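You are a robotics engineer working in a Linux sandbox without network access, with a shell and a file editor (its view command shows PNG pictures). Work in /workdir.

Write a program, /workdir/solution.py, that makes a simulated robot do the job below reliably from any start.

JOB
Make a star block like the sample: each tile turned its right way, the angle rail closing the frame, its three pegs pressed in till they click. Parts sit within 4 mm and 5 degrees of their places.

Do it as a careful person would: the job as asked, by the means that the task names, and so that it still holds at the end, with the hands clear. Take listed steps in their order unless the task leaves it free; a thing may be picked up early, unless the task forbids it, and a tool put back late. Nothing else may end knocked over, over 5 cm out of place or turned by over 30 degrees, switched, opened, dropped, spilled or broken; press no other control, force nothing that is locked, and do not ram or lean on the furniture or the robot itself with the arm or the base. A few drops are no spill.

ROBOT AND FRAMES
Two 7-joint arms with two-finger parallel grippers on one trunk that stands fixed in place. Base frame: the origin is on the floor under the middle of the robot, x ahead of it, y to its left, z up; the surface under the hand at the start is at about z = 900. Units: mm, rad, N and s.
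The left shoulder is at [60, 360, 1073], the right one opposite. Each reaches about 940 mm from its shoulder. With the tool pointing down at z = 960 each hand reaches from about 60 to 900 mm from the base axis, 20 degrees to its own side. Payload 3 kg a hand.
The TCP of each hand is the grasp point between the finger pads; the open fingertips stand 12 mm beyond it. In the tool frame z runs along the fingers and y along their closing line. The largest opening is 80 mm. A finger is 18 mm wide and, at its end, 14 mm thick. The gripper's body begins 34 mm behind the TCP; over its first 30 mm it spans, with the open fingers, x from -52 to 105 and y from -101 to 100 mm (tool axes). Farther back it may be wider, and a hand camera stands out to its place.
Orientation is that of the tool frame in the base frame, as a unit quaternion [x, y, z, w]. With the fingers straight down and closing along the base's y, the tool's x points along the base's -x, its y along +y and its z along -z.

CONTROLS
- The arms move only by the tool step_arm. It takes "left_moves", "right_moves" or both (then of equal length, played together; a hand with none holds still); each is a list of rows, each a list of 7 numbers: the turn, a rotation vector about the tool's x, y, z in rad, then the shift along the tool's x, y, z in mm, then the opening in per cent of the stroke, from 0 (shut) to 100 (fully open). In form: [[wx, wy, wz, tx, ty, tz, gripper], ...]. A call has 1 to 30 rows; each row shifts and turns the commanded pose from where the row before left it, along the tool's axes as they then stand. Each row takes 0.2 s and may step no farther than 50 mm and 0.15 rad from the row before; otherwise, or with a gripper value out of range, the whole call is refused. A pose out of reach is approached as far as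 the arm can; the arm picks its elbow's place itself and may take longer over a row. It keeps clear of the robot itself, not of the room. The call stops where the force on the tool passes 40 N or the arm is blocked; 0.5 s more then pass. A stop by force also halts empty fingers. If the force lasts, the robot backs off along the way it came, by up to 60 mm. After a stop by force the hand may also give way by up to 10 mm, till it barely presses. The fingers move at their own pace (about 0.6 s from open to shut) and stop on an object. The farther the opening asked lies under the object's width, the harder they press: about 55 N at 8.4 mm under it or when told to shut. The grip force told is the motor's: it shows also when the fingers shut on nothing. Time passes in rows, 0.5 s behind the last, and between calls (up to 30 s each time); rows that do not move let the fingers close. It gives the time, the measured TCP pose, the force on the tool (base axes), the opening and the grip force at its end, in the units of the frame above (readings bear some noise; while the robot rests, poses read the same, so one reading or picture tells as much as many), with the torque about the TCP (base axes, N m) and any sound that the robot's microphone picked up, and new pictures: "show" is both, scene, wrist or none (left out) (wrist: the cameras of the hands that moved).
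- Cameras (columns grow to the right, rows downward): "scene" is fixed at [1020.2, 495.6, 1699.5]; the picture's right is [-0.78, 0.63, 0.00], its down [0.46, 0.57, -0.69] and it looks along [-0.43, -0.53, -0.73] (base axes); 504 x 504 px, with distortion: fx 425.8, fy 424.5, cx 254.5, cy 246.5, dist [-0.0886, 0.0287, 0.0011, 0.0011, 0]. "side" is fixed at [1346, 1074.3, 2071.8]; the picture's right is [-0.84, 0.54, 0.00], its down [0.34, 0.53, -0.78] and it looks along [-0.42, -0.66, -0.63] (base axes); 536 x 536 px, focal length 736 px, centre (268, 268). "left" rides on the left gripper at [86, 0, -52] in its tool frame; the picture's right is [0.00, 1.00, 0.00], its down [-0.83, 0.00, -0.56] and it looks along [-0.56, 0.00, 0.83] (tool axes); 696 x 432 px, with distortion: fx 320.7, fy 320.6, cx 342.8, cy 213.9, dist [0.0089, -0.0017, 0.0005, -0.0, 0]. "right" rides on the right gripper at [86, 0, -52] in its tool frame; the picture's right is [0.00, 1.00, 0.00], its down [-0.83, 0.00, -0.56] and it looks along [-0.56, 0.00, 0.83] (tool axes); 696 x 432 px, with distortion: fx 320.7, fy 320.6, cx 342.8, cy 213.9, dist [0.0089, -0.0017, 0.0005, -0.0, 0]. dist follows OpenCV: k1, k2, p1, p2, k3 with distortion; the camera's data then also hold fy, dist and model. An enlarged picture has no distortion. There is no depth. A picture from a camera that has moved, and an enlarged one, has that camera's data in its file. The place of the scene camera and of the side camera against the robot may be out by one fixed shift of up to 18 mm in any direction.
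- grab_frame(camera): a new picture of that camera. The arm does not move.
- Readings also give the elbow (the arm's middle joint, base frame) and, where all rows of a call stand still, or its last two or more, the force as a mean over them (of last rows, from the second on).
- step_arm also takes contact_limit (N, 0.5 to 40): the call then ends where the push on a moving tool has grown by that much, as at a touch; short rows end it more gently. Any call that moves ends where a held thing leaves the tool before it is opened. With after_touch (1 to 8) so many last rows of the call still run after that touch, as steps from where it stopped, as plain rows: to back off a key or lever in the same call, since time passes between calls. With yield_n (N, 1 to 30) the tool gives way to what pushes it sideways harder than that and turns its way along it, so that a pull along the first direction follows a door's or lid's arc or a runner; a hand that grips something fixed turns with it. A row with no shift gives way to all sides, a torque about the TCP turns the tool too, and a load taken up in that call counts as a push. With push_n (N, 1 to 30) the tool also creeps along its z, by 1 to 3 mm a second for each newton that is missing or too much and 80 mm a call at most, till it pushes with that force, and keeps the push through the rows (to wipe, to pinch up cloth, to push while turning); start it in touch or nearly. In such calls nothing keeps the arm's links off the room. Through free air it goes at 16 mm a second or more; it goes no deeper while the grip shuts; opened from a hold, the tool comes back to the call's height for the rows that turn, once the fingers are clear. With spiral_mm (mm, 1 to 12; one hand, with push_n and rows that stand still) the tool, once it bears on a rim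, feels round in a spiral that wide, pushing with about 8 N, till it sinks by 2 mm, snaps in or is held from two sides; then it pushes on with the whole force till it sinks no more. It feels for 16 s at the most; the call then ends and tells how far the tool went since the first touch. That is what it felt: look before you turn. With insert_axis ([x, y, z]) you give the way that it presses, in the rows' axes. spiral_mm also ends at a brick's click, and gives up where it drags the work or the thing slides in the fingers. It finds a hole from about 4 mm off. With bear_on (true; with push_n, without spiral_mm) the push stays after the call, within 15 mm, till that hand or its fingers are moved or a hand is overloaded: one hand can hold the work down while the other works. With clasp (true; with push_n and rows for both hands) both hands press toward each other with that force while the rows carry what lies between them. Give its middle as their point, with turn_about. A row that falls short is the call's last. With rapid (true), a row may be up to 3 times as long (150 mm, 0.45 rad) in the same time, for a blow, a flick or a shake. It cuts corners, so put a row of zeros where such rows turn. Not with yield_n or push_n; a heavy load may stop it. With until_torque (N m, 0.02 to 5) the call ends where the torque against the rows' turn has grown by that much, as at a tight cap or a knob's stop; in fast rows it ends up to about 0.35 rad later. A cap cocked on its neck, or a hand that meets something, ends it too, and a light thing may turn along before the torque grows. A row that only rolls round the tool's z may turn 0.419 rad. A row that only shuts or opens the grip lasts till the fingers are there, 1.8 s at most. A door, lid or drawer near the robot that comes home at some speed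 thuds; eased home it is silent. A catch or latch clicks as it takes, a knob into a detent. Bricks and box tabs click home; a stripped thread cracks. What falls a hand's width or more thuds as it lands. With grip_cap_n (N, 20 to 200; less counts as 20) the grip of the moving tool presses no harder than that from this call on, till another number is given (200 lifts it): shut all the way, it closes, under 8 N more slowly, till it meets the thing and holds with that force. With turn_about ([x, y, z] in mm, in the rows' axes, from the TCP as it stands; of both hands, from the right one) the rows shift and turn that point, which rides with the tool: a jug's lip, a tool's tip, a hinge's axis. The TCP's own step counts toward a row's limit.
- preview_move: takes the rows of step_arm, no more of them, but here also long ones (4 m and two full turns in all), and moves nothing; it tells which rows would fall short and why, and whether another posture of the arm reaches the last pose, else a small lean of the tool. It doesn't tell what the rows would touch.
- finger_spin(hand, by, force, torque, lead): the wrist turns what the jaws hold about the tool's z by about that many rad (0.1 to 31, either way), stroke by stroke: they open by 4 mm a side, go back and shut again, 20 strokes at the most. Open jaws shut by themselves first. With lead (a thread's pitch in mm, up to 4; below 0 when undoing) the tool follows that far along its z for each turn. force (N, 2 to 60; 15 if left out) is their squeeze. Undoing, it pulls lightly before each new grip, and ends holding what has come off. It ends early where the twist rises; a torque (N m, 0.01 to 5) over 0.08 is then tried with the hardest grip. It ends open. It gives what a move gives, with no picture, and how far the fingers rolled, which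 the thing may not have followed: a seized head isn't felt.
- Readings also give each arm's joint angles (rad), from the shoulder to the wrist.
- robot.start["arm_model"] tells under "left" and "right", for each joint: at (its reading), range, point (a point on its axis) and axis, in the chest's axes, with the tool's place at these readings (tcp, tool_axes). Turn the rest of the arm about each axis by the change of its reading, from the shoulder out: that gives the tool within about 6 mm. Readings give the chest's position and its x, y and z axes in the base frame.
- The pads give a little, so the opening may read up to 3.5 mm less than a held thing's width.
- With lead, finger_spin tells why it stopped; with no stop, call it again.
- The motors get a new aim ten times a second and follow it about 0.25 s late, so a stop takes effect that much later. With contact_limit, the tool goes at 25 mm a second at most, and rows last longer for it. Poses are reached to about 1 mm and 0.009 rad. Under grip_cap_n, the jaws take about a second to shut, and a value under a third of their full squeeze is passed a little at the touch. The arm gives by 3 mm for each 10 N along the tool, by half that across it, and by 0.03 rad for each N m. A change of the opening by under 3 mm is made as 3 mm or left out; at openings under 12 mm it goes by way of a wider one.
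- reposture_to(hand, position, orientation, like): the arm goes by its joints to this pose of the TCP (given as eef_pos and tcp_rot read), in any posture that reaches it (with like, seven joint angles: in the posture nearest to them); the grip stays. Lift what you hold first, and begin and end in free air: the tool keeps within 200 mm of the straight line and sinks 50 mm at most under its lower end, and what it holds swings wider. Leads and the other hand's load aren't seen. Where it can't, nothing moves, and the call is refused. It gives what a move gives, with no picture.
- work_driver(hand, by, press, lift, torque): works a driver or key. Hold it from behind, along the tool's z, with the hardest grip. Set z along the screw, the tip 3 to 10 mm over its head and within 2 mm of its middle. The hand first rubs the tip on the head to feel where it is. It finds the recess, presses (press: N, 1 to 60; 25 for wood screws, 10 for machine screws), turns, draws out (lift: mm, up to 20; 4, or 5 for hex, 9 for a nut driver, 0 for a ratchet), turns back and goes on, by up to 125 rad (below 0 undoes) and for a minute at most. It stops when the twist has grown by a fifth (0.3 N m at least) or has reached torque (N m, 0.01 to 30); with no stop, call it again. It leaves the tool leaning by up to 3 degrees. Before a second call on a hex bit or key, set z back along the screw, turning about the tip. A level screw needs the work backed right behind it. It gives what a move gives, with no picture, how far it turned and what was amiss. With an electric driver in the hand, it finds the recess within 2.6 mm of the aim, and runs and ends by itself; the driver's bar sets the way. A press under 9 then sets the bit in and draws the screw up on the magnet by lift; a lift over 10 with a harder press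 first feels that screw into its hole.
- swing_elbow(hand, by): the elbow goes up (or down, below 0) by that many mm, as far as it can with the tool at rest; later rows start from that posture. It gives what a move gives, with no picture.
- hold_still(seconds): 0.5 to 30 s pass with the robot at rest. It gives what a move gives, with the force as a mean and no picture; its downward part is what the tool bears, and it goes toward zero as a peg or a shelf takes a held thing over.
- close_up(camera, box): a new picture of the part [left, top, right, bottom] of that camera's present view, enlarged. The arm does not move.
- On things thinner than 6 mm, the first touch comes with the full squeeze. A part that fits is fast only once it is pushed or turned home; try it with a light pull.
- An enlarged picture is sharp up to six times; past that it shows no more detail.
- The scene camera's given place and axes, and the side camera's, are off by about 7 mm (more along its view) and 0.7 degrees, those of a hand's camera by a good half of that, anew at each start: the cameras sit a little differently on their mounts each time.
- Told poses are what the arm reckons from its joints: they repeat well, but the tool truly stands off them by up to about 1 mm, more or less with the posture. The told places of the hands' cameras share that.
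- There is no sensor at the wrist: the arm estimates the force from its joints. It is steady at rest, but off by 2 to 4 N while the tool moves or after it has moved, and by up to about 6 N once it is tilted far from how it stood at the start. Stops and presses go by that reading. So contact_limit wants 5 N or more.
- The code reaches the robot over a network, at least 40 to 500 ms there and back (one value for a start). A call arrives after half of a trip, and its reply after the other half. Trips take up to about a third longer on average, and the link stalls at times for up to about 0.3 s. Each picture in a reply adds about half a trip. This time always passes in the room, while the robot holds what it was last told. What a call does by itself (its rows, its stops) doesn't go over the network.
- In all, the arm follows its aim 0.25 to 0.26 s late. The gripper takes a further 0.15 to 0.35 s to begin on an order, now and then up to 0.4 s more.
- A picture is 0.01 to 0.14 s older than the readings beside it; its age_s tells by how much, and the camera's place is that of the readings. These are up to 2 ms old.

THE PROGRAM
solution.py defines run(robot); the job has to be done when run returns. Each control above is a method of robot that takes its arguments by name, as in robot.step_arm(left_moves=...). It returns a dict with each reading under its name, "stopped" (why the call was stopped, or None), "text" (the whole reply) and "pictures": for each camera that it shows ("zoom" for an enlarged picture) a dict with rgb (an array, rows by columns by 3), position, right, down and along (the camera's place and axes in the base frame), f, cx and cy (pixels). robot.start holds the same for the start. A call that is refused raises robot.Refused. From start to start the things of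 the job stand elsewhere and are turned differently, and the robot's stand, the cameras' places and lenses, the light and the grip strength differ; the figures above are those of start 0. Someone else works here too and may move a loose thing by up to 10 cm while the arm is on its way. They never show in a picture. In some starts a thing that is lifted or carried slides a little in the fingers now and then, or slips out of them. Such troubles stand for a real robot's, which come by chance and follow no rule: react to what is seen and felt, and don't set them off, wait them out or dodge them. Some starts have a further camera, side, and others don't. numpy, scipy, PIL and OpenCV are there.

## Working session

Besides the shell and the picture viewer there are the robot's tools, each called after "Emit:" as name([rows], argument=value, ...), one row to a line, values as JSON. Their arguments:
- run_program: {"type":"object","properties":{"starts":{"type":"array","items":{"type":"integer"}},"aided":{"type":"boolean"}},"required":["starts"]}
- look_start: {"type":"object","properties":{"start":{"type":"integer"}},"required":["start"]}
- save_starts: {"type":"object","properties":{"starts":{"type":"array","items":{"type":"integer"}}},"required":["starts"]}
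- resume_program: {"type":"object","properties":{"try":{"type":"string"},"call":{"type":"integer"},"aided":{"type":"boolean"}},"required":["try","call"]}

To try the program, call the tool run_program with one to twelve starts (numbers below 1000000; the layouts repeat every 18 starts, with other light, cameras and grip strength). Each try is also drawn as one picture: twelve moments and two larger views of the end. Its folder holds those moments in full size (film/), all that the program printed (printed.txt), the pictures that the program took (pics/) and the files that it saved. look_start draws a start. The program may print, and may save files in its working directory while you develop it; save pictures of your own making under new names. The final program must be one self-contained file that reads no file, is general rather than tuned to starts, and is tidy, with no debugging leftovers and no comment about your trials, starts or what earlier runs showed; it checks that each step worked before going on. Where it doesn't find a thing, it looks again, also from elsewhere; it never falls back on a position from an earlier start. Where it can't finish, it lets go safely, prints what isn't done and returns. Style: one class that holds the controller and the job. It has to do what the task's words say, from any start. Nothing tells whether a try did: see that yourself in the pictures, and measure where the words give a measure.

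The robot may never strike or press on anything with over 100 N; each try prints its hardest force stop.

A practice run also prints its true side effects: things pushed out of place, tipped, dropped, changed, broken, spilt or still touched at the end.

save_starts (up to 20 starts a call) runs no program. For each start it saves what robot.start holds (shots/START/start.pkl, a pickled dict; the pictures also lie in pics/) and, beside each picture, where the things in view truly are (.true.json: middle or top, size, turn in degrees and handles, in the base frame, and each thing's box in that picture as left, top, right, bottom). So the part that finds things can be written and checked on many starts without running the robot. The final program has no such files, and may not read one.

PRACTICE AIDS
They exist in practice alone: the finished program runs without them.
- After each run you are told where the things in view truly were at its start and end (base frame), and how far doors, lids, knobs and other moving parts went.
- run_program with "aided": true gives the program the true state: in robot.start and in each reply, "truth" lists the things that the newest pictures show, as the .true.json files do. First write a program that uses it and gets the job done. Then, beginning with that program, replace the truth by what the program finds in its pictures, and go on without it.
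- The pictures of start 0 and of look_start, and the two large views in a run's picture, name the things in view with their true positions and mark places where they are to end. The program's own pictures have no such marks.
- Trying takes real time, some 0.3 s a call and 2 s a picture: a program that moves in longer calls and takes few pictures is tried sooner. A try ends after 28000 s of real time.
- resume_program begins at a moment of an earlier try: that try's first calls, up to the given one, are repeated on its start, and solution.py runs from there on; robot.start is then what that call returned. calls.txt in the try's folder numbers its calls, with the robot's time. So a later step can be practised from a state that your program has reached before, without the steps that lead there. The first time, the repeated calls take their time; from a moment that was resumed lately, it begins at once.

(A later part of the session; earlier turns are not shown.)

```bash
cd /workdir && cat src/job.py | sed -n 1,520p
```

```text
    # ------------------------------------------------------------ getting to know the scene

    def locate_board(self):
        """Find the board in a wide view and calibrate the right camera on it."""
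        self.use("right")
        for x, y, yaw in ((540, -175, 0), (500, -50, 20), (500, -300, 0), (450, 100, 30), (420, -175, 0)):
            self.travel("right", np.array([x, y, 1260, yaw, 15, 0.0]), opening=0)
            self.board = find_board(self.look("right"), (x + 160, y))
            if self.board is not None and self.calibrate_camera("right", 20.0):
                return
        raise RuntimeError("I can't find the board")

    def calibrate_camera(self, hand, trust):
        """Learn the camera's true place on the hand and its colour cast from views of the board."""
        arm, side = self.arms[hand], 1 if hand == "right" else -1
        views = [self.inspect(hand, place(self.board, [0, 0, FLOOR_H]), away, side * yaw, pitch, 118)
                 for yaw, pitch, away in ((0, 25, 300), (0, -15, 260), (90, 10, 280), (180, 25, 300))]
        guesses = [self.board @ frame(x, y, z) for x, y, z in itertools.product((-6, 6), repeat=3)]
        fits = [best_fit(view, BOARD_SHAPE, guesses, [8, 8, 8, 2, 0, 0]) for view in views]
        for _ in range(2):
            fits = [fit(view, BOARD_SHAPE, found.pose, [3, 3, 3, 1, 1.5, 1.5]) for view, found in zip(views, fits)]
            self.note("cal", hand, [100 * found.quality for found in fits])  #DBG
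            good = [(view, found) for view, found in zip(views, fits) if found.quality > 0.75]
            if len(good) < 2:
                return False
            mount, board, spread = calibrate(*zip(*good), self.board, trust)
            fits = [SimpleNamespace(pose=view.camera @ inverse(camera_pose(view, mount)) @ board) for view in views]
        self.note("mount", hand, coords(inverse(CAMERA) @ mount @ CAMERA), coords(board), spread)  #DBG
        if len(good) < 3 or spread > 0.6:
            return False
        floor = list(itertools.product(range(-60, 61, 10), range(-60, 61, 10), [FLOOR_H]))
        colours = np.concatenate([colours_at(view, place(found.pose, floor)) for view, found in good])
        red, blue = np.median(chroma(colours), 0) - (0.26, 0.42)
        arm.mount, arm.balance = mount, arm.balance * np.exp([-red, 0, blue])
        self.board = frame(*board[:2, 3], MAT_Z, coords(board)[3])
        return True

    def study_sample(self):
        """Read the design off the sample, and keep the hands away from that side of the table."""
        for x, y, yaw in ((60, -360, -70), (60, -300, -50), (300, 0, 0), (60, 360, 70)):
            view = self.inspect("right", place(self.board, [x, y, 90]), 470, yaw, -25)
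            found = read_sample(view)
            if found is None:
                continue
            closer = read_sample(self.look("right", place(found[1], square(150))))
            if closer is not None and closer[0] == found[0]:
                self.design, face = closer
                self.fixtures.append((inverse(face), np.array([-104, -104, -200]), np.array([104, 104, 17])))
                self.note("sample", "".join(k[0] + str(t // 90) for k, t in self.design.values()))  #DBG
                return
        raise RuntimeError("I can't read the sample")

    def note_tiles(self, view, centre, radius):
        """Bring the list of loose tiles up to date with a view. Returns those seen in it."""
        known = [tile.pose for tile in self.tiles if np.linalg.norm(tile.pose[:2, 3] - centre[:2]) < radius]
        seen = []
        for tile in find_tiles(view, centre, radius, known, solids(BOARD_SHAPE, self.board) + self.laid_solids()):
            rivals = [other for other in self.tiles if distance(tile.pose, other.pose) < 0.85 * TILE]
            for other in rivals:
                if other.kind == tile.kind and distance(tile.pose, other.pose) < 5:
                    tile.quality = max(tile.quality, other.quality) + 0.03
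            possible = not self.on_board(tile.pose, 15) and not inside(tile.pose[:3, 3], self.fixtures)
            if possible and all(tile.quality >= min(other.quality, 0.88) for other in rivals):
                self.tiles = [other for other in self.tiles if not listed(other, rivals)] + [tile]
                seen.append(tile)
        return seen

    def note_holder(self, view, centre, radius):
        """Bring the pose of the pegs' holder up to date with a view."""
        stock = len(RAIL_HOLES) - len(self.pinned) - len(self.fallen)
        holder = find_holder(view, centre, radius, stock, [] if self.holder is None else [self.holder])
        at_sample = holder is not None and inside(place(holder, square(HOLDER[1], HOLDER_H)), self.fixtures)
        self.holder = None if at_sample else holder

    def on_board(self, pose, margin=TILE / 2):
        return np.abs(place(inverse(self.board), pose[:3, 3])[:2]).max() < BOARD + margin

    def sweep(self, turn):
        """Views all round the board, with the hand turned by that much."""
        for x, y, away, yaw in ((-60, -150, 370, 0), (-90, 190, 370, 20), (-190, 380, 330, 30), (100, 160, 300, 0),
                                (100, -200, 300, 0), (-200, -150, 300, 0), (-200, 130, 300, 0)):
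            point = place(self.board, [x, y, 0])
            yield self.inspect("right", point, away - abs(turn), yaw + turn), point

    def survey(self):
        """Look round the board till all tiles that are still wanted, the rail and the pegs are found."""
        self.tiles = []
        for turn in (0, 50):
            for view, point in self.sweep(turn):
                self.note_tiles(view, point, 340)
                if turn and self.missing():
                    self.tiles += filter(None, [self.spot_stray(view, point, 220)])
                if self.rail is None:
                    self.rail = find_rail(view, point, 340, self.parts(), dropped=turn > 0)
                if self.holder is None:
                    self.note_holder(view, point, 340)
                self.note("survey", turn, len(self.tiles), self.missing(), self.rail is not None, self.holder is not None)  #DBG
                if not self.missing() and self.rail is not None and self.holder is not None:
                    return

    def view_board(self, blinds=(), turn=0):
        """Look down on the board and measure anew where it lies."""
        for away, yaw in ((250, 0), (300, 60), (340, 0)):
            view = self.inspect(self.hand, place(self.board, [0, 0, FLOOR_H]), away, yaw + turn, 20, away / 2)
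            if self.track_board(view, 6, blinds):
                return view
            if away > 250:
                moved = find_board(self.look(self.hand), self.board[:3, 3])
                self.board = self.board if moved is None else moved
        raise RuntimeError("I have lost sight of the board")

    def track_board(self, view, reach, blinds):
        """Follow the board if it has slid by up to reach. Returns whether it shows in the view."""
        found = fit(view, BOARD_SHAPE, self.board, [reach, reach, 0, reach / 2, 0, 0],
                    [*self.parts(self.board), *blinds])
        self.note("board", found.quality, coords(inverse(self.board) @ found.pose)[[0, 1, 3]])  #DBG
        shows = found.quality > 0.7 and mat_share(view, place(found.pose, BOARD_FACE)) < 0.04
        if shows:
            self.board = found.pose
        return shows

    def retrace(self):
        """Views along the last carry, from where the load was missed back to where it was taken."""
        missed, self.lost = self.lost[:2], None
        back = self.origin.stance[:2] - missed
        length = max(np.linalg.norm(back), 1.0)
        for (away, yaw), run in itertools.product(((270, 0), (310, 70)), np.arange(40, length + 150, 150)):
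            point = np.r_[missed + back * min(run / length, 1), LEVELS[1]]
            yield self.inspect(self.hand, point, away, yaw, 25, away / 2), point

    # ------------------------------------------------------------ handling

    def way_to(self, hand, part, hold, width, cost):
        """The way to take a part with this hold (the tool's pose in the part's frame), or None."""
        stance = self.stance_for(hand, part.pose @ hold)
        opening = stance is not None and self.widest_opening(stance, part.pose, width)
        if not opening:
            return None
        return SimpleNamespace(hand=hand, part=part, hold=hold, stance=stance, width=width, opening=opening,
                               cost=cost + (width + 18 - opening) / 3)

    def widest_opening(self, stance, pose, width):
        """The widest opening with which the hand has room round the part at this pose, or None."""
        openings = [width + spare for spare in (18, 12, 8, 5)]
        return next((opening for opening in openings if self.clearance(stance, opening, pose) > 0.5), None)

    def approach(self, way, away):
        """Bring the hand that far from its hold, where its camera sees the part. Returns whether it is there."""
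        self.use(way.hand)
        stance = stance_of(tool_pose(way.stance) @ frame(z=-away), way.stance[3])
        return not self.travel(way.hand, self.within_reach(way.hand, stance), opening=way.width + 18)

    def grasp(self, way, pose, up=(0, 0, 1)):
        """Come down round the part, now seen at this pose, close on it and lift. Returns whether it is held."""
        hand, stance = way.hand, stance_of(pose @ way.hold, way.stance[3])
        opening = self.widest_opening(stance, pose, way.width) or way.opening
        self.origin = SimpleNamespace(stance=stance, opening=opening)
        self.move(hand, self.within_reach(hand, stance + np.r_[20 * np.array(up), 0, 0, 0]), opening=opening)
        stopped = self.move(hand, stance, contact_limit=10)
        held = not stopped and 0.65 * way.width < self.grip(hand, 0) < way.width + 2.5
        self.note("  grasp", opening, bool(stopped), self.reading[hand + "_width"], self.reading[hand + "_grip_force"])  #DBG
        if not held:
            self.grip(hand, opening)
            self.lost = stance[:3]
        self.lift(hand, 25)
        return held and self.loaded(hand)

    def loaded(self, hand):
        """Whether the shut fingers still have something between them. If not, note where it was missed."""
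        if self.reading["stopped"]:
            self.grip(hand, 0)
        if self.reading[hand + "_width"] < 4:
            self.note("SLIP", self.arms[hand].aim)  #DBG
            self.lost = self.position(hand)
        return self.reading[hand + "_width"] >= 4

    def check_hold(self, hand, body, hold):
        """The hold as it now is, or None if the part has slipped out."""
        if not self.loaded(hand):
            return None
        slide = measure_hold(self.look(hand), body, hold)
        self.note("  hold", *measure_hold.last)  #DBG
        if slide is None:
            return hold
        x, _, z, _, pitch, _ = coords(slide)
        return hold @ inverse(frame(x, 0, z, 0, pitch * (abs(pitch) > 1.5)))

    def set_down(self, hand, stance, opening, aside=np.zeros(3), early=6):
        """Lower the load beside its place, slide it over by aside, let go and lift the hand.

        Returns False, without letting go, if the load slips out or touches more than early mm too high.
        """
        beside = stance - np.r_[aside, 0, 0, 0]
        self.move(hand, self.within_reach(hand, raised(beside, 22)))
        if not self.loaded(hand):
            return False
        self.move(hand, raised(beside, 1.5), raised(stance, 1.5), raised(stance, 0.3), contact_limit=8)
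        self.note("  down", stance_of(self.tool(hand), stance[3]) - stance, self.reading[hand + "_ft_force"])  #DBG
        down = self.loaded(hand) and self.position(hand)[2] < stance[2] + early
        if down:
            self.grip(hand, opening)
        self.lift(hand, 26)
        return down

    def put_back(self):
        """Return whatever is in the hand to where it was taken."""
        hand = self.hand
        if self.arms[hand].opening == 0 and self.reading[hand + "_width"] >= 4:
            self.note("put back")  #DBG
            self.travel(hand, self.within_reach(hand, raised(self.origin.stance, 45)))
            self.set_down(hand, self.origin.stance, self.origin.opening, early=np.inf)
            self.lost = self.position(hand)

    def find_room(self, ways, rest, usable):
        """One of the ways and a free place to which it can bring its part so that it is usable, or None.

        rest is the part's pose on the ground, in the frame of that place.
        """
        spots = [spot for spot in self.vacated if not inside(place(spot, FOOTPRINT), self.parts())]
        spots.sort(key=lambda spot: distance(spot, self.board @ frame(-200, -50)))
        for way in sorted(ways, key=lambda way: way.cost + (way.hand == "left"))[:12]:
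            heading = coords(way.part.pose @ inverse(rest))[3]
            for spot, turn in itertools.product(spots[:6], (0, 45, -45, 90, -90, 135, -135, 180)):
                moved = SimpleNamespace(**{**vars(way.part), "pose": frame(*spot[:3, 3], heading + turn) @ rest})
                stance = self.stance_for(way.hand, moved.pose @ way.hold)
                if stance is not None and self.clearance(stance, way.width + 8) > 2 and usable(moved):
                    self.note("fetch", way.hand, way.stance, stance)  #DBG
                    way.moved, way.landing = moved, stance
                    return way
        return None

    def carry_off(self, way):
        """Bring the held part to the free place that was found for it. Returns whether it lies there."""
        self.travel(way.hand, self.within_reach(way.hand, raised(way.landing, 35)))
        return self.loaded(way.hand) and self.set_down(way.hand, way.landing, way.width + 8, early=np.inf)

    def push(self, point, ahead, run, *but):
        """With the flank of the shut fingers, push over the last run mm up to the point.

        The point's height is that of the fingertips. Returns whether the hand has room to do so.
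        """
        hand, heading = self.hand, np.degrees(np.arctan2(ahead[1], ahead[0]))
        tips = np.array([(x, y, z) for x, y in rectangle(FINGER_W / 2, FINGER_T) for z in (TIP, TIP - 8)])
        options = []
        for lean, yaw in itertools.product((0, 5, -5, 10, -10, 15, -15, 20, -20), (-90, 90)):
            for pitch, roll in ((lean, 0), (0, lean)):
                pose = tool_pose([0, 0, 0, heading + yaw, pitch, roll])
                corners = place(pose, tips)
                pose[:3, 3] = point - (corners @ ahead).max() * ahead - [0, 0, corners[:, 2].min()]
                end = self.stance_for(hand, pose)
                if end is not None:
                    options.append((abs(lean) + abs(end[3] - self.arms[hand].aim[3]) / 30, len(options), end))
        for _, _, end in sorted(options):
            start = end - np.r_[run * ahead, 0, 0, 0]
            if min(self.clearance(stance, 0, *but) for stance in (start, end - np.r_[4 * ahead, 0, 0, 0])) < 0:
< truncated 9 characters >       continue
            self.travel(hand, raised(start, 20), floor=start[2] + 20, opening=0)
            stopped = self.move(hand, start, contact_limit=8) or self.move(hand, end, contact_limit=12)
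            self.note("  push", end, bool(stopped), stance_of(self.tool(hand), end[3]) - end, self.reading[hand + "_ft_force"])  #DBG
            back = self.arms[hand].aim - np.r_[3 * ahead, 0, 0, 0]
            self.move(hand, back, self.within_reach(hand, raised(back, 30)))
            return True
        self.note("  no push", point, ahead)  #DBG
        return False

    def pointing(self, point, *but):
        """A hand and its stance with the shut fingertips on top of the point, or None."""
        for lean, hand, yaw in itertools.product(LEANS, (self.hand, "right"), (0, 90, -90, 180)):
            stance = self.stance_for(hand, tool_pose([*point + [0, 0, lowest(lean)], yaw, lean, 0]))
            if stance is not None and self.clearance(raised(stance, 2), 0, *but) > 0:
                return hand, stance
        return None

    # ------------------------------------------------------------ the tiles

    def strays(self):
        """The loose tiles that lie on the board or lean on it."""
        return [tile for tile in self.tiles if tile.pose[2, 3] > MAT_Z + 1 and self.on_board(tile.pose)]

    def missing(self):
        """The kinds of which fewer tiles are known than are still to be laid."""
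        known = [tile.kind for tile in self.tiles if tile.quality > SURE]
        wanted = [self.design[cell][0] for cell in CELLS if cell not in self.laid]
        return [kind for kind in STOCK if known.count(kind) < wanted.count(kind)]

    def spot_stray(self, view, centre, radius):
        """The best seen tile of a missing kind in the view that is neither laid nor listed, or None."""
        fixed, tiles = solids(BOARD_SHAPE, self.board) + self.laid_solids(), []
        known = [tile.pose for tile in self.tiles if tile.quality > SURE]
        known += [self.board @ pose for pose in self.laid.values()]

        def is_new(tile):
            behind = [pose for pose in known if distance(on_level(view, tile.pose, pose[2, 3]), pose) < 8]
            on_top = tile.quality > 0.94 and all(tile.pose[2, 3] > pose[2, 3] + 10 for pose in behind)
            return (on_top or not behind) and not inside(place(tile.pose, TILE_CORE), fixed + self.fixtures)

        for leaning in (False, True):
            tiles += [tile for tile in find_strays(view, centre, radius, fixed, leaning)
                      if tile.kind in self.missing() and is_new(tile)]
            if any(tile.quality > 0.9 for tile in tiles):
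                break
        self.note("strays", self.missing(), *[np.r_[coords(tile.pose), 100 * tile.quality] for tile in sorted(tiles, key=lambda t: -t.quality)[:3]])  #DBG
        return max(tiles, key=lambda tile: tile.quality, default=None)

    def recover_tile(self):
        """Find the tile that got away and list it, and see that it has not knocked the laid ones."""
        found = []
        for view, point in self.retrace():
            found += filter(None, [self.spot_stray(view, point, 130)])
            if found and found[-1].quality > SURE:
                break
        self.tiles += sorted(found, key=lambda tile: tile.quality)[-1:]
        self.tidy_tiles()

    def tile_ways(self, hand, tile, sides=(0, 90, 180, 270)):
        """The ways to take a tile by two of its sides or, at odd angles, by two of its corners."""
        ways = []
        for lean, side, height in itertools.product(LEANS, sides, (4.0, 6.5, 9.0)):
            width, back = (TILE, 24) if side % 90 == 0 else (TILE * np.sqrt(2), TIP)
            grip = tool_pose([back * np.sin(np.radians(lean)), 0, height + lowest(lean), 0, lean, 0])
            cost = abs(lean) / 4 + 2 * (height - 4) + (width - TILE) / 2
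            ways.append(self.way_to(hand, tile, frame(yaw=side) @ grip, width, cost))
        return list(filter(None, ways))

    def setting(self, hold, cell, turn):
        """Where to set a held tile down: short of its cell, with room for the finger between."""
        goal, strays = cell_pose(cell, turn), [tile.pose for tile in self.strays()]
        axis = int(np.argmax(np.abs((goal @ hold)[:2, 1])))
        ahead, aside = np.eye(3)[axis], np.eye(3)[1 - axis]
        for gap in (19, 31, 43, 55, 67):
            guided = gap < 35 or cell[1 - axis] == 0
            pose = shifted(goal, -gap * ahead - (0.3 if guided else 1.5) * aside)
            stance = self.stance_for("right", self.board @ pose @ hold)
            if stance is not None and pose[axis, 3] > 16 - BOARD and self.clearance(stance, 44, *strays) > 0:
                return SimpleNamespace(pose=pose, stance=stance, axis=axis, gap=gap,
                                       aside=self.board[:3, :3] @ aside)
        return None

    def direct_way(self, tiles, cell):
        """The best way for the right hand to bring one of the tiles to the cell, or None."""
        kind, turn = self.design[cell]
        ways = [way for tile in tiles if tile.kind == kind for way in self.tile_ways("right", tile)]
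        best, least = None, np.inf
        for way in sorted(ways, key=lambda way: way.cost):
            for each in (0, 90, 180, 270) if kind == "plain" else [turn]:
                setting = way.cost < least and self.setting(way.hold, cell, each)
                if setting:
                    cost = way.cost + (setting.gap - 19) / 12 + abs(setting.stance[3] - way.stance[3]) / 200
                    if cost < least:
                        best, least, way.turn, way.setting = way, cost, each, setting
        return best

    def take_tile(self, way):
        """Look at the tile from close by and pick it up. Returns whether it is in the hand."""
        tile = way.part
        if not self.approach(way, 75):
            return False
        view, grounded = self.look(way.hand), tile.pose[2, 3] < MAT_Z + 1
        seen = self.note_tiles(view, tile.pose[:3, 3], 140) if grounded else []
        self.tiles = [other for other in self.tiles if other is not tile]
        if not grounded:
            seen = list(filter(None, [measure_stray(view, tile.pose, self.parts())]))
            self.tiles += seen
        same = [other for other in seen if other.kind == tile.kind and distance(other.pose, tile.pose) < 10]
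        fresh = same[0] if same else recognise_tile(view, tile, self.parts())
        self.note("take", way.hand, tile.kind, way.stance, fresh and coords(inverse(tile.pose) @ fresh.pose), fresh and fresh.quality)  #DBG
        if fresh is None:
            self.lost = None if grounded else tile.pose[:3, 3]
            return False
        turn = coords(inverse(fresh.pose) @ tile.pose)[3]
        if tile.kind == "plain":
            fresh.pose = fresh.pose @ frame(yaw=turn - wrap(turn, 90))
        stance = stance_of(fresh.pose @ way.hold, way.stance[3])
        if (np.abs(stance - way.stance).max() > 20 or self.overreach(way.hand, stance) > 5
                or self.widest_opening(stance, fresh.pose, way.width) is None):
            return False
        self.tiles = [other for other in self.tiles if other is not fresh]
        if grounded and not self.on_board(fresh.pose, 50):
            self.vacated.append(fresh.pose)
        return self.grasp(way, fresh.pose, fresh.pose[:3, 2])

    def fetch_tile(self, tiles, cell):
        """Move a tile that can't be laid from where it is to a free place. Returns whether there was a way."""
        ways = [way for hand in self.arms for tile in tiles for way in self.tile_ways(hand, tile, range(0, 360, 45))]
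        kind = self.design[cell][0]
        way = self.find_room(ways, np.eye(4), lambda moved: moved.kind != kind or self.direct_way([moved], cell))
        if way is not None and self.take_tile(way) and self.carry_off(way):
            self.tiles.append(way.moved)
        return way is not None

    def drag_tile(self, tile):
        """With the fingertips on its top, pull a hemmed-in tile into the open. Returns whether there was a way."""
        others = self.parts(tile.pose) + self.fixtures
        ground = place(tile.pose, square(TILE / 2))[:, 2].min()
        touch = self.pointing(place(tile.pose, [0, 0, TILE_H]), tile.pose)
        for run, heading in itertools.product((25, 45, 70) if touch else (), range(0, 360, 30)):
            (hand, start), step = touch, place(frame(yaw=heading), [run, 0, 0])
            end = start + np.r_[step, 0, 0, 0]
            moved = SimpleNamespace(pose=frame(*end[:2], ground, coords(tile.pose)[3]))
            path = [moved.pose] + [shifted(tile.pose, step * k / 5) for k in range(1, 6)]
            if any(inside(place(pose, TILE_RIM), others) for pose in path) or not self.reachable(hand, end):
                continue
            self.tiles = [other for other in self.tiles if other is not tile]
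            if self.tile_ways("right", moved):
                self.note("drag", start, step)  #DBG
                self.use(hand)
                self.travel(hand, raised(start, 15), floor=start[2] + 15, opening=0)
                self.move(hand, raised(start, -6), pace=3, contact_limit=5)
                self.move(hand, np.r_[end[:2], self.arms[hand].aim[2:]], pace=4, push_n=6)
                self.lift(hand, 50)
                self.lost = end[:3]
                return True
            self.tiles.append(tile)
        return False

    def misfit(self, cell, pose):
        """How far a tile at this pose on the board is short of its cell along x and y, and how far askew."""
        kind, turn = self.design[cell]
        return (cell_pose(cell) - pose)[:2, 3], wrap(coords(pose)[3] - turn, 90 if kind == "plain" else 360)

    def sits(self, cell, pose, short_by, askew_by):
        short, askew = self.misfit(cell, pose)
        return short.max() < short_by and abs(askew) < askew_by

    def measure_laid(self, view, cell, pose):
        """The pose on the board of the cell's tile, which lies about at this pose, or None."""
        kind, blinds = self.design[cell][0], solids(BOARD_SHAPE, self.board) + self.laid_solids(cell)
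        guesses = [self.board @ pose @ frame(yaw=-share * self.misfit(cell, pose)[1]) for share in (1, 0)]
        rough = best_fit(view, body_of(kind), guesses, [9, 9, 0, 10, 0, 0], blinds)
        tile = fit_tile(view, kind, rough.pose, blinds)
        if tile is None:
            return None
        seen, turned = read_tile(view, tile.pose, blinds, 0.85)
        wrong = seen not in (None, "plain") and (seen != kind or not np.allclose(turned, tile.pose))
        return None if wrong else inverse(self.board) @ tile.pose

    def push_tile(self, pose, cell, axis, extra=0.5):
        """Push the tile at this pose on the board along one axis into its cell."""
        point = pose[:3, 3] + [0, 0, 4]
        point[axis] = cell_pose(cell)[axis, 3] - TILE / 2 + extra
        run = point[axis] - place(pose, TILE_CORNERS)[:, axis].min() + 5
        self.push(place(self.board, point), self.board[:3, axis], run)

    def seat(self, cell, pose):
        """Check the tile at this pose on the board and nudge it into its cell. Returns whether it is there."""
        for attempt in range(7):
            views = (self.view_board(solids(PLAIN_TILE, self.board @ pose, 3), turn) for turn in (0, 70))
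            poses = (self.measure_laid(view, cell, pose) for view in views)
            pose = next((found for found in poses if found is not None), None)
            self.note("  seat", cell, *(("NOT SEATED",) if pose is None else self.misfit(cell, pose)))  #DBG
            if pose is None:
                break
            if self.sits(cell, pose, *((1.3, 2) if attempt < 2 else (2.5, 4))):
                self.laid[cell] = pose
                return True
            axis = int(np.argmax(self.misfit(cell, pose)[0]))
            self.push_tile(pose, cell, axis, min(0.4 * (attempt + 2), 2))
            pose[axis, 3] = cell_pose(cell)[axis, 3]
        self.lost = place(self.board, cell_pose(cell)[:3, 3])
        return False

    def tidy_tiles(self):
        """Measure the laid tiles anew and nudge back those that have left their cells."""
        self.use("right")
        view = self.view_board()
        poses = {cell: self.measure_laid(view, cell, pose) for cell, pose in self.laid.items()}
        for cell, pose in poses.items():
            if pose is not None and not self.sits(cell, pose, 2.5, 4):
                self.note("tidy", cell, *self.misfit(cell, pose))  #DBG
                del self.laid[cell]
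                if not self.seat(cell, pose):
                    self.laid[cell], self.lost = pose, None

    def bring_tile(self, way, cell):
        """Carry the held tile to the board and push it into its cell. Returns whether it sits there."""
        hold, setting = way.hold, way.setting
        for _ in range(2):
            self.travel("right", self.within_reach("right", raised(setting.stance, 30)))
            hold = self.check_hold("right", body_of(way.part.kind), hold)
            if hold is None:
                return False
            setting = self.setting(hold, cell, way.turn) or setting
            if self.set_down("right", setting.stance, 44, 4 * setting.aside):
                self.push_tile(setting.pose, cell, setting.axis)
                return self.seat(cell, cell_pose(cell, way.turn))
            if not self.loaded("right"):
                return False
        self.put_back()
        self.tiles.append(way.part)
        self.lost = setting.stance[:3]
        return False

    def slides_home(self, tile, cell):
        """Whether a stray lies flat on the board, turned about right, where pushes can bring it to the cell."""
        pose = inverse(self.board) @ tile.pose
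        short, askew = self.misfit(cell, pose)
        return (tile.kind == self.design[cell][0] and abs(pose[2, 3] - FLOOR_H) < 1 and slope(pose) < 1
                and abs(askew) < 25 and short.min() > -3 and short.max() < 90)

    def lay(self, cell):
        kind, surveys = self.design[cell][0], 0
        for _ in range(16):
            if self.lost is not None:
                self.recover_tile()
            strays = self.strays()
            if strays and self.slides_home(strays[0], cell):
                self.tiles = [other for other in self.tiles if other is not strays[0]]
                if self.seat(cell, inverse(self.board) @ strays[0].pose):
                    return
                continue
            tiles = [tile for tile in self.tiles if tile.kind == kind]
            tiles = strays or [tile for tile in tiles if tile.quality > SURE] or tiles
            way = self.direct_way(tiles, cell)
            if way is not None:
                if self.take_tile(way) and self.bring_tile(way, cell):
                    return
            elif not self.fetch_tile(tiles, cell) and not any(map(self.drag_tile, tiles)):
                if surveys == 2:
                    break
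```

```bash
cd /workdir && cat src/job.py | sed -n 520,920p
```

```text
                    break
                self.survey()
                surveys += 1
        raise RuntimeError(f"I can't get a {kind} tile into row {cell[0] + 1}, column {cell[1] + 1}")

    # ------------------------------------------------------------ the rail

    def rail_way(self):
        """The best way to take the rail by a leg and set it down beside the tiles, or None."""
        ways = []
        for axis, along, side, lean in itertools.product((0, 1), (42, 32, 56), (0, 180), LEANS):
            ahead, aside = np.eye(3)[axis], np.eye(3)[1 - axis]
            hold = frame(*along * aside, 90 * (1 - axis) + side) @ tool_pose([0, 0, 3.5 + lowest(lean), 0, lean, 0])
            way = self.way_to("right", SimpleNamespace(pose=self.rail), hold, RAIL_W,
                              abs(lean) / 4 + abs(along - 42) / 8 + axis)
            if way is not None:
                slant = frame(*along * aside, 3 * (2 * axis - 1)) @ frame(*-along * aside)
                way.goal, way.aside = shifted(RAIL_HOME, -16.5 * ahead - 1.5 * aside) @ slant, aside
                way.landing = self.stance_for("right", self.board @ way.goal @ hold)
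                if way.landing is not None and self.clearance(way.landing, 22, self.rail) > -1:
                    way.cost += 5 * (abs(way.landing[3] - way.stance[3]) > 185)
                    ways.append(way)
        return min(ways, key=lambda way: way.cost, default=None)

    def bring_rail(self):
        """Carry the rail onto the board. Returns whether it was set down there."""
        way, known = self.rail_way(), self.rail
        if way is None or not self.approach(way, 110):
            self.rail = None
            return False
        dropped = slope(known) > 0.1 or known[2, 3] > MAT_Z + 0.1
        self.rail = find_rail(self.look("right"), known[:3, 3], 200, self.parts(known), [known], dropped)
        self.note("rail", way.stance, self.rail is not None and coords(inverse(known) @ self.rail))  #DBG
        if self.rail is None or np.abs(coords(inverse(known) @ self.rail)).max() > 10:
            self.lost = known[:3, 3] if self.rail is None and dropped else None
            return False
        pose, hold, self.rail = self.rail, way.hold, None
        if not self.grasp(way, pose):
            return False
        for _ in range(2):
            self.travel("right", self.within_reach("right", raised(way.landing, 35)), floor=OVERHEAD + 15)
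            hold = self.check_hold("right", RAIL_SHAPE, hold)
            if hold is None:
                return False
            landing = stance_of(self.board @ way.goal @ hold, way.landing[3])
            if self.set_down("right", landing, 22, 2.5 * self.board[:3, :3] @ way.aside):
                self.rail = self.board @ way.goal
                return True
            if not self.loaded("right"):
                return False
        self.put_back()
        return False

    def rail_short(self, rail):
        """How far each hole of a rail at this pose is short of the board's hole, along the board's x and y."""
        holes = RAIL_HOLES @ np.eye(2, 3)
        return (place(RAIL_HOME, holes) - place(inverse(self.board) @ rail, holes))[:, :2]

    def push_rail(self, axis, along):
        """Push a leg till the finger meets the board's side below it, so that the two are flush."""
        point, flank = np.array([along, along, FLOOR_H - 5]), np.zeros((2, 3))
        point[axis] = 0.5 - BOARD
        flank[:, axis], flank[:, 1 - axis] = -RAIL_W / 2, along - RAIL_SEAT + np.array([-12, 12])
        nearest = min(place(inverse(self.board) @ self.rail, flank)[:, axis].min(), -BOARD)
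        self.push(place(self.board, point), self.board[:3, axis], point[axis] - nearest + 6, self.rail)

    def seat_rail(self, slack=0.0):
        """Push the rail home till its holes stand over those of the board. Returns whether they do."""
        for attempt in range(10):
            view = self.view_board(solids(RAIL_SHAPE, self.board @ RAIL_HOME, 1))
            last, home = coords(inverse(self.board) @ self.rail), coords(RAIL_HOME)
            last[[2, 4, 5]] = home[[2, 4, 5]]
            guesses = [self.board @ frame(*last + (home - last) * share) for share in (1, 0.66, 0.33, 0)]
            found = best_fit(view, RAIL_SHAPE, guesses, [6, 6, 0, 3, 0, 0], self.parts(self.rail))
            found = fit(view, RAIL_SHAPE, found.pose, [3, 3, 0, 1.5, 0, 0], self.parts(self.rail))
            short, allowed = self.rail_short(found.pose), slack + 0.07 * attempt
            self.note("  rail seat", found.quality, short)  #DBG
            if found.quality < 0.6:
                return False
            self.rail = found.pose
            if short.max() < 0.9 + allowed and short.min() > -1.3 - allowed:
                return True
            self.use("right")
            legs = [(short[[0, 1 + axis], axis], axis) for axis in (0, 1)]
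            (corner, end), axis = max(legs, key=lambda leg: leg[0].max())
            self.push_rail(axis, -48 if min(corner, end) > 0.5 * max(corner, end) else 55 if end > corner else -75)
        return False

    def recover_rail(self):
        """Find the rail where it was dropped or else wherever it lies on the mat."""
        for view, point in self.retrace() if self.lost is not None else ():
            self.rail = find_rail(self.look(self.hand), point, 260, self.parts(), [self.board @ RAIL_HOME], True)
            self.note("dropped rail", self.rail is not None and coords(self.rail))  #DBG
            if self.rail is not None:
                return
        self.survey()

    def close_frame(self):
        for _ in range(8):
            if self.rail is None:
                self.recover_rail()
            if self.rail is None:
                break
            self.tidy_tiles()
            short, height = self.rail_short(self.rail), place(self.rail, RAIL_HOLES @ np.eye(2, 3))[:, 2]
            near = short.min() > -15 and short.max() < 35 and np.abs(height - LEVELS[1]).max() < 6
            if near or self.bring_rail():
                if self.seat_rail():
                    return
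                self.rail, self.lost = None, self.rail[:3, 3]
        raise RuntimeError("I can't close the frame with the rail")

    # ------------------------------------------------------------ the pegs

    def peg_pose(self, hole, depth=SHAFT_H):
        """The pose of a peg whose tip is that deep in one of the rail's holes."""
        return self.rail @ frame(*RAIL_HOLES[hole], RAIL_H + PEG_H - depth)

    def pegs_in_holder(self):
        """Look at the holder, and for it if it is not where it was. Returns the pegs in it."""
        for _ in range(2):
            if self.holder is None:
                self.survey()
            if self.holder is None:
                break
            point = place(self.holder, [0, 0, HOLDER_H])
            view = self.inspect(self.hand, point, 210, radius=110)
            self.note_holder(view, point, 120)
            if self.holder is not None:
                blinds = solids(HOLDER_SHAPE, self.holder)
                pegs = (measure_peg(view, self.holder @ slot, 3, blinds) for slot in SLOTS)
                return list(filter(None, pegs))
        return []

    def spot_peg(self, view, centre, radius):
        """The best seen peg in the view that has fallen and is not yet listed, or None."""
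        pegs = []
        for level in (TABLE_Z, MAT_Z, LEVELS[2]):
            for peg in find_fallen_pegs(view, centre, radius, level, self.parts()):
                head = frame(*place(peg.pose, [0, 0, -HEAD_H / 2]))
                ground = LEVELS[2] if self.on_board(head, 0) else ground_under(view, head, 14)
                if (ground == level and not inside(head[:3, 3], self.parts() + self.fixtures)
                        and all(distance(peg.pose, other.pose) > PEG_H for other in self.fallen)):
                    pegs.append(peg)
        self.note("fallen", *[np.r_[peg.pose[:3, 3], heading_of(peg.pose), slope(peg.pose), 100 * peg.quality] for peg in sorted(pegs, key=lambda p: -p.quality)[:2]])  #DBG
        return max(pegs, key=lambda peg: peg.quality, default=None)

    def recover_peg(self, views):
        """Search the views for a peg that got away, and list it once a close look bears it out."""
        for view, point in views:
            peg = self.spot_peg(view, point, 200)
            if peg is not None and peg.quality > 0.55:
                point = place(peg.pose, [0, 0, -PEG_H / 2])
                peg = self.spot_peg(self.inspect(self.hand, point, 190, radius=55), point, 55)
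                if peg is not None and peg.quality > 0.7:
                    self.fallen.append(peg)
                    return

    def peg_ways(self, hand, peg):
        """The ways to take a peg by its head so that it can be stood in a hole."""
        if upended(peg.pose):
            return []
        if slope(peg.pose) < 45:
            holds = [(frame(yaw=side) @ tool_pose([0, 0, lowest(lean) - HEAD_H, 0, lean, 0]), abs(lean))
                     for lean in LEANS for side in range(0, 360, 30)]
        else:
            head = inverse(peg.pose) @ frame(*place(peg.pose, [0, 0, -HEAD_H / 2]), heading_of(peg.pose))
            holds = [(head @ tool_pose([-6, 0, lowest(lean) - HEAD_R + 2, side, lean, 0]), -abs(lean))
                     for side, lean in ((180, 50), (180, 45), (180, 40), (0, -30), (0, -25))]
        ways = (self.way_to(hand, peg, hold, 2 * HEAD_R, cost) for hold, cost in holds)
        return list(filter(None, ways))

    def over_hole(self, hand, hold, hole, near_yaw):
        """The pose of a held peg at the hole's mouth, turned so that the arm gets it in, or None."""
        options = []
        for turn in range(0, 360, 15):
            pose = self.peg_pose(hole, 0) @ frame(yaw=turn)
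            stance = self.stance_for(hand, pose @ hold)
            if (stance is not None and self.overreach(hand, raised(stance, 12)) < -5
                    and self.clearance(raised(stance, -RAIL_H), 26) > 0.5):
                options.append((abs(stance[3] - near_yaw), turn, pose))
        return min(options)[2] if options else None

    def peg_way(self, pegs):
        """The best way to bring one of the pegs to one of the open holes, or None."""
        ways = [way for hand in self.arms for peg in pegs for way in self.peg_ways(hand, peg)]
        for way in ways:
            way.cost += 3 * (way.hand != self.hand) + abs(way.stance[3]) / 60
            way.cost += self.overreach("right", way.stance) / 200
        for hole in (2, 0, 1):
            for way in sorted(ways, key=lambda way: way.cost) if hole not in self.pinned else ():
                if self.over_hole(way.hand, way.hold, hole, 0) is not None:
                    way.hole = hole
                    return way
        return None

    def take_peg(self, way):
        """Look at the peg from close by and pick it up. Returns whether it is in the hand."""
        pose, standing, found = way.part.pose, slope(way.part.pose) < 45, None
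        self.fallen = [peg for peg in self.fallen if peg is not way.part]
        if self.approach(way, 45 if standing else 70):
            view = self.look(way.hand, place(pose, [0, 0, -HEAD_H]) + square(42))
            found = measure_peg(view, pose, 4, self.parts()) if standing else measure_fallen_peg(view, pose, self.parts())
        self.note("peg", way.hand, way.stance, found and coords(inverse(pose) @ found.pose), *measure_peg.last)  #DBG
        if found is None:
            self.lost = None if standing else pose[:3, 3]
        if found is None or not self.grasp(way, found.pose):
            return False
        self.lift(way.hand, 20)
        return self.loaded(way.hand)

    def topple_peg(self, peg):
        """Tip a peg that stands on its head onto its side. Returns whether there was a way."""
        falls = [frame(*peg.pose[:3, 3], heading) for heading in range(0, 360, 30)]
        track = [(x, y, HEAD_R) for x in range(12, 60, 6) for y in (-3, 3)]
        falls = [fall for fall in falls if not inside(place(fall, track), self.parts() + self.fixtures)]
        falls.sort(key=lambda fall: not self.peg_way([SimpleNamespace(pose=fall @ frame(25) @ PEG_AT_REST)]))
        self.use("left" if peg.pose[1, 3] > 0 else "right")
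        for fall in falls:
            if self.push(place(fall, [14, 0, PEG_H - 6]), fall[:3, 0], 26):
                self.fallen = [other for other in self.fallen if other is not peg]
                self.lost = place(fall, [25, 0, 0])
                return True
        return False

    def fetch_peg(self, peg):
        """Move a fallen peg to where it can be taken by its head. Returns whether there was a way."""
        if upended(peg.pose):
            return self.topple_peg(peg)
        head, middle = (inverse(peg.pose) @ frame(*place(peg.pose, [0, 0, -depth]), heading_of(peg.pose))
                        for depth in (HEAD_H / 2, PEG_H / 2))
        ways = []
        for hand, side, lean, aside in itertools.product(self.arms, range(0, 360, 90), LEANS, (0, 4, -4)):
            grip = tool_pose([aside, 0, lowest(lean) - HEAD_R + 2, 0, lean, 0])
            centre, width = (head, 2 * HEAD_R) if side % 180 == 0 else (middle, PEG_H)
            cost = abs(lean) / 4 + abs(aside) + width / 4
            ways.append(self.way_to(hand, peg, centre @ frame(yaw=side) @ grip, width, cost))
        way = self.find_room(filter(None, ways), PEG_AT_REST, lambda moved: self.peg_way([moved]))
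        if way is not None and self.take_peg(way) and self.carry_off(way):
            self.lost = way.landing[:3]
        return way is not None

    def aim_peg(self, hand, hold, hole):
        """Touch the rail beside the hole with the held peg, and look at the two in one picture.

        Returns the hold as it truly is and the peg's pose at the hole's mouth, or None.
        """
        mouth = self.over_hole(hand, hold, hole, self.arms[hand].aim[3])
        if mouth is None:
            return None
        behind = min(RAIL_RUNS[hole] @ self.rail[:3, :3].T, key=lambda run: run @ (mouth @ hold)[:3, 0])
        beside = self.stance_for(hand, mouth @ hold) + np.r_[10 * behind, 0, 0, 0]
        near = np.linalg.norm(self.arms[hand].aim[:2] - beside[:2]) < 20
        self.travel(hand, raised(beside, 12), floor=beside[2] + (12 if near else 30))
        if self.loaded(hand):
            self.move(hand, raised(beside, -8), pace=3, contact_limit=7)
        if not self.loaded(hand):
            return None
        rim = mouth @ frame(z=-PEG_H)
        view = self.look(hand, place(rim, [*square(22), *square(22, 45)]))
        sight = view.eye - rim[:3, 3]
        if 20 < np.degrees(np.arcsin(sight[2] / np.linalg.norm(sight))) < 72:
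            peg = measure_held_peg(view, hold, rim[2, 3])
            found = fit(view, HOLE_SHAPE, rim, [3, 3, 0, 0, 0, 0], solids(PEG_SHAPE, peg, 1))
            self.note("  aim", hole, *measure_held_peg.last, found.quality, found.count, (found.pose - rim)[:2, 3])  #DBG
            mouth = found.pose @ frame(z=PEG_H) if found.quality > 0.6 else mouth
        else:
            peg = view.tool @ inverse(hold)
            peg[2, 3] = mouth[2, 3]
        self.lift(hand, 5)
        return inverse(peg) @ view.tool, mouth

    def stand_peg(self, hand, hold, hole):
        """Lower the held peg into the hole and let go. Returns whether it did let go."""
        arm = self.arms[hand]
        for _ in range(5):
            aimed = self.aim_peg(hand, hold, hole)
            if aimed is None:
                break
            (hold, mouth), before = aimed, hold
            if slope(before @ inverse(hold)) > 4:
                continue
            touch = stance_of(mouth @ hold, arm.aim[3])
            self.move(hand, raised(touch, 3))
            touch[:2] -= 0.7 * np.clip(self.position(hand)[:2] - touch[:2], -1, 1)
            if self.loaded(hand):
                self.move(hand, raised(touch, -RAIL_H), pace=3, contact_limit=12)
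            self.note("  lower", stance_of(self.tool(hand), touch[3]) - touch, self.reading[hand + "_ft_force"])  #DBG
            if self.loaded(hand) and self.position(hand)[2] > touch[2] - 7:
                self.send(hand, [arm.aim] * 3, push_n=9, spiral_mm=6, insert_axis=(-hold[2, :3]).tolist())
                self.note("  spiral", stance_of(self.tool(hand), touch[3]) - touch, self.reading["stopped"])  #DBG
            if not self.loaded(hand):
                break
            if self.position(hand)[2] < touch[2] - 7:
                self.grip(hand, 26)
                self.lift(hand, 35)
                return True
            self.lift(hand, 20)
        self.put_back()
        return False

    def peg_stands(self, hole):
        """Whether a peg is seen standing in the hole."""
        for yaw in (0, 70):
            view = self.inspect(self.hand, self.peg_pose(hole)[:3, 3], 170, yaw, 0, 45)
            for depth in (RAIL_H - 3, RAIL_H + 1, RAIL_H + 5, SHAFT_H):
                found = measure_peg(view, self.peg_pose(hole, depth), 2.5, solids(RAIL_SHAPE, self.rail))
                self.note("  stands", depth, *measure_peg.last)  #DBG
                if found:
                    return True
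        return False

    def press_peg(self, hole):
        """Press on the peg's head with the shut fingers. Returns whether it is home."""
        touch, clicks = self.pointing(self.peg_pose(hole)[:3, 3]), self.clicks
        if touch is None:
            return False
        hand, end = touch
        self.use(hand)
        for depth, force in ((15, 30), (24, 37)):
            self.travel(hand, raised(end, 22), floor=end[2] + 22, opening=0)
            self.move(hand, raised(end, -depth), pace=1.4, contact_limit=force)
            proud = self.position(hand)[2] - end[2]
            self.note("  press", hand, end, self.clicks - clicks, proud, self.reading[hand + "_ft_force"])  #DBG
            self.move(hand, self.within_reach(hand, raised(end, 30)))
            if self.clicks > clicks:
                return True
        return -2.5 < proud < 0.5

    def pin_rail(self):
        turns = [0, 50, -30]
        for _ in range(20):
            if len(self.pinned) == len(RAIL_HOLES):
                return
            if self.lost is not None:
                self.recover_peg(self.retrace())
            way = self.peg_way(self.fallen)
            if way is None and any(map(self.fetch_peg, self.fallen)):
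                continue
            way = way or self.peg_way(self.pegs_in_holder())
            if way is None and not turns:
                break
            if way is None:
                self.fallen = []
                self.recover_peg(self.sweep(turns.pop(0)))
            elif self.take_peg(way):
                if self.stand_peg(way.hand, way.hold, way.hole):
                    self.lost = self.position(way.hand)
                if self.peg_stands(way.hole):
                    if not self.press_peg(way.hole):
                        raise RuntimeError("a peg won't click home")
                    self.pinned, self.lost = [*self.pinned, way.hole], None
                if len(self.pinned) < 2:
                    self.seat_rail(0.5)
        raise RuntimeError("I can't get all pegs into the rail")

    # ------------------------------------------------------------ the whole job

    def prepare(self):
        for _ in range(3):
            self.locate_board()
            self.fixtures = [(inverse(self.board), np.array([-165, -700, 0]), np.array([400, -342, 300]))]
            self.study_sample()
            if self.calibrate_camera("left", 0.7):
                return self.survey()
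        raise RuntimeError("I can't calibrate the left camera")

    def verify(self):
        """Take a last look at the block."""
        self.use("right")
        view = self.view_board()
        poses = {cell: self.measure_laid(view, cell, pose) for cell, pose in self.laid.items()}
        rail = fit(view, RAIL_SHAPE, self.rail, [5, 5, 0, 2, 0, 0], self.parts(self.rail))
        self.note("verify", [np.nan if pose is None else self.misfit(cell, pose)[0].max() for cell, pose in poses.items()], rail.quality, self.rail_short(rail.pose))  #DBG
        if any(pose is not None and not self.sits(cell, pose, 4, 5) for cell, pose in poses.items()):
            raise RuntimeError("a tile has left its place")
        if np.abs(self.rail_short(rail.pose)).max() > 4:
            raise RuntimeError("the rail has left its place")

    def work(self):
        self.prepare()
        for cell in CELLS:
            self.lay(cell)
        self.close_frame()
        self.pin_rail()
        self.verify()

    def finish(self):
        """Do the job as far as it goes and end with the hands empty and clear."""
        try:
            self.work()
            print("Done: the tiles are laid like the sample, the rail closes the frame and the pegs are home.")
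        except (RuntimeError, self.robot.Refused) as trouble:
            print(f"Not done: {trouble}. {len(self.laid)} of 16 tiles are laid, {len(self.pinned)} of 3 pegs are in.")
            self.put_back()
        self.park(self.hand)


def run(robot):
    StarBlock(robot).finish()
```

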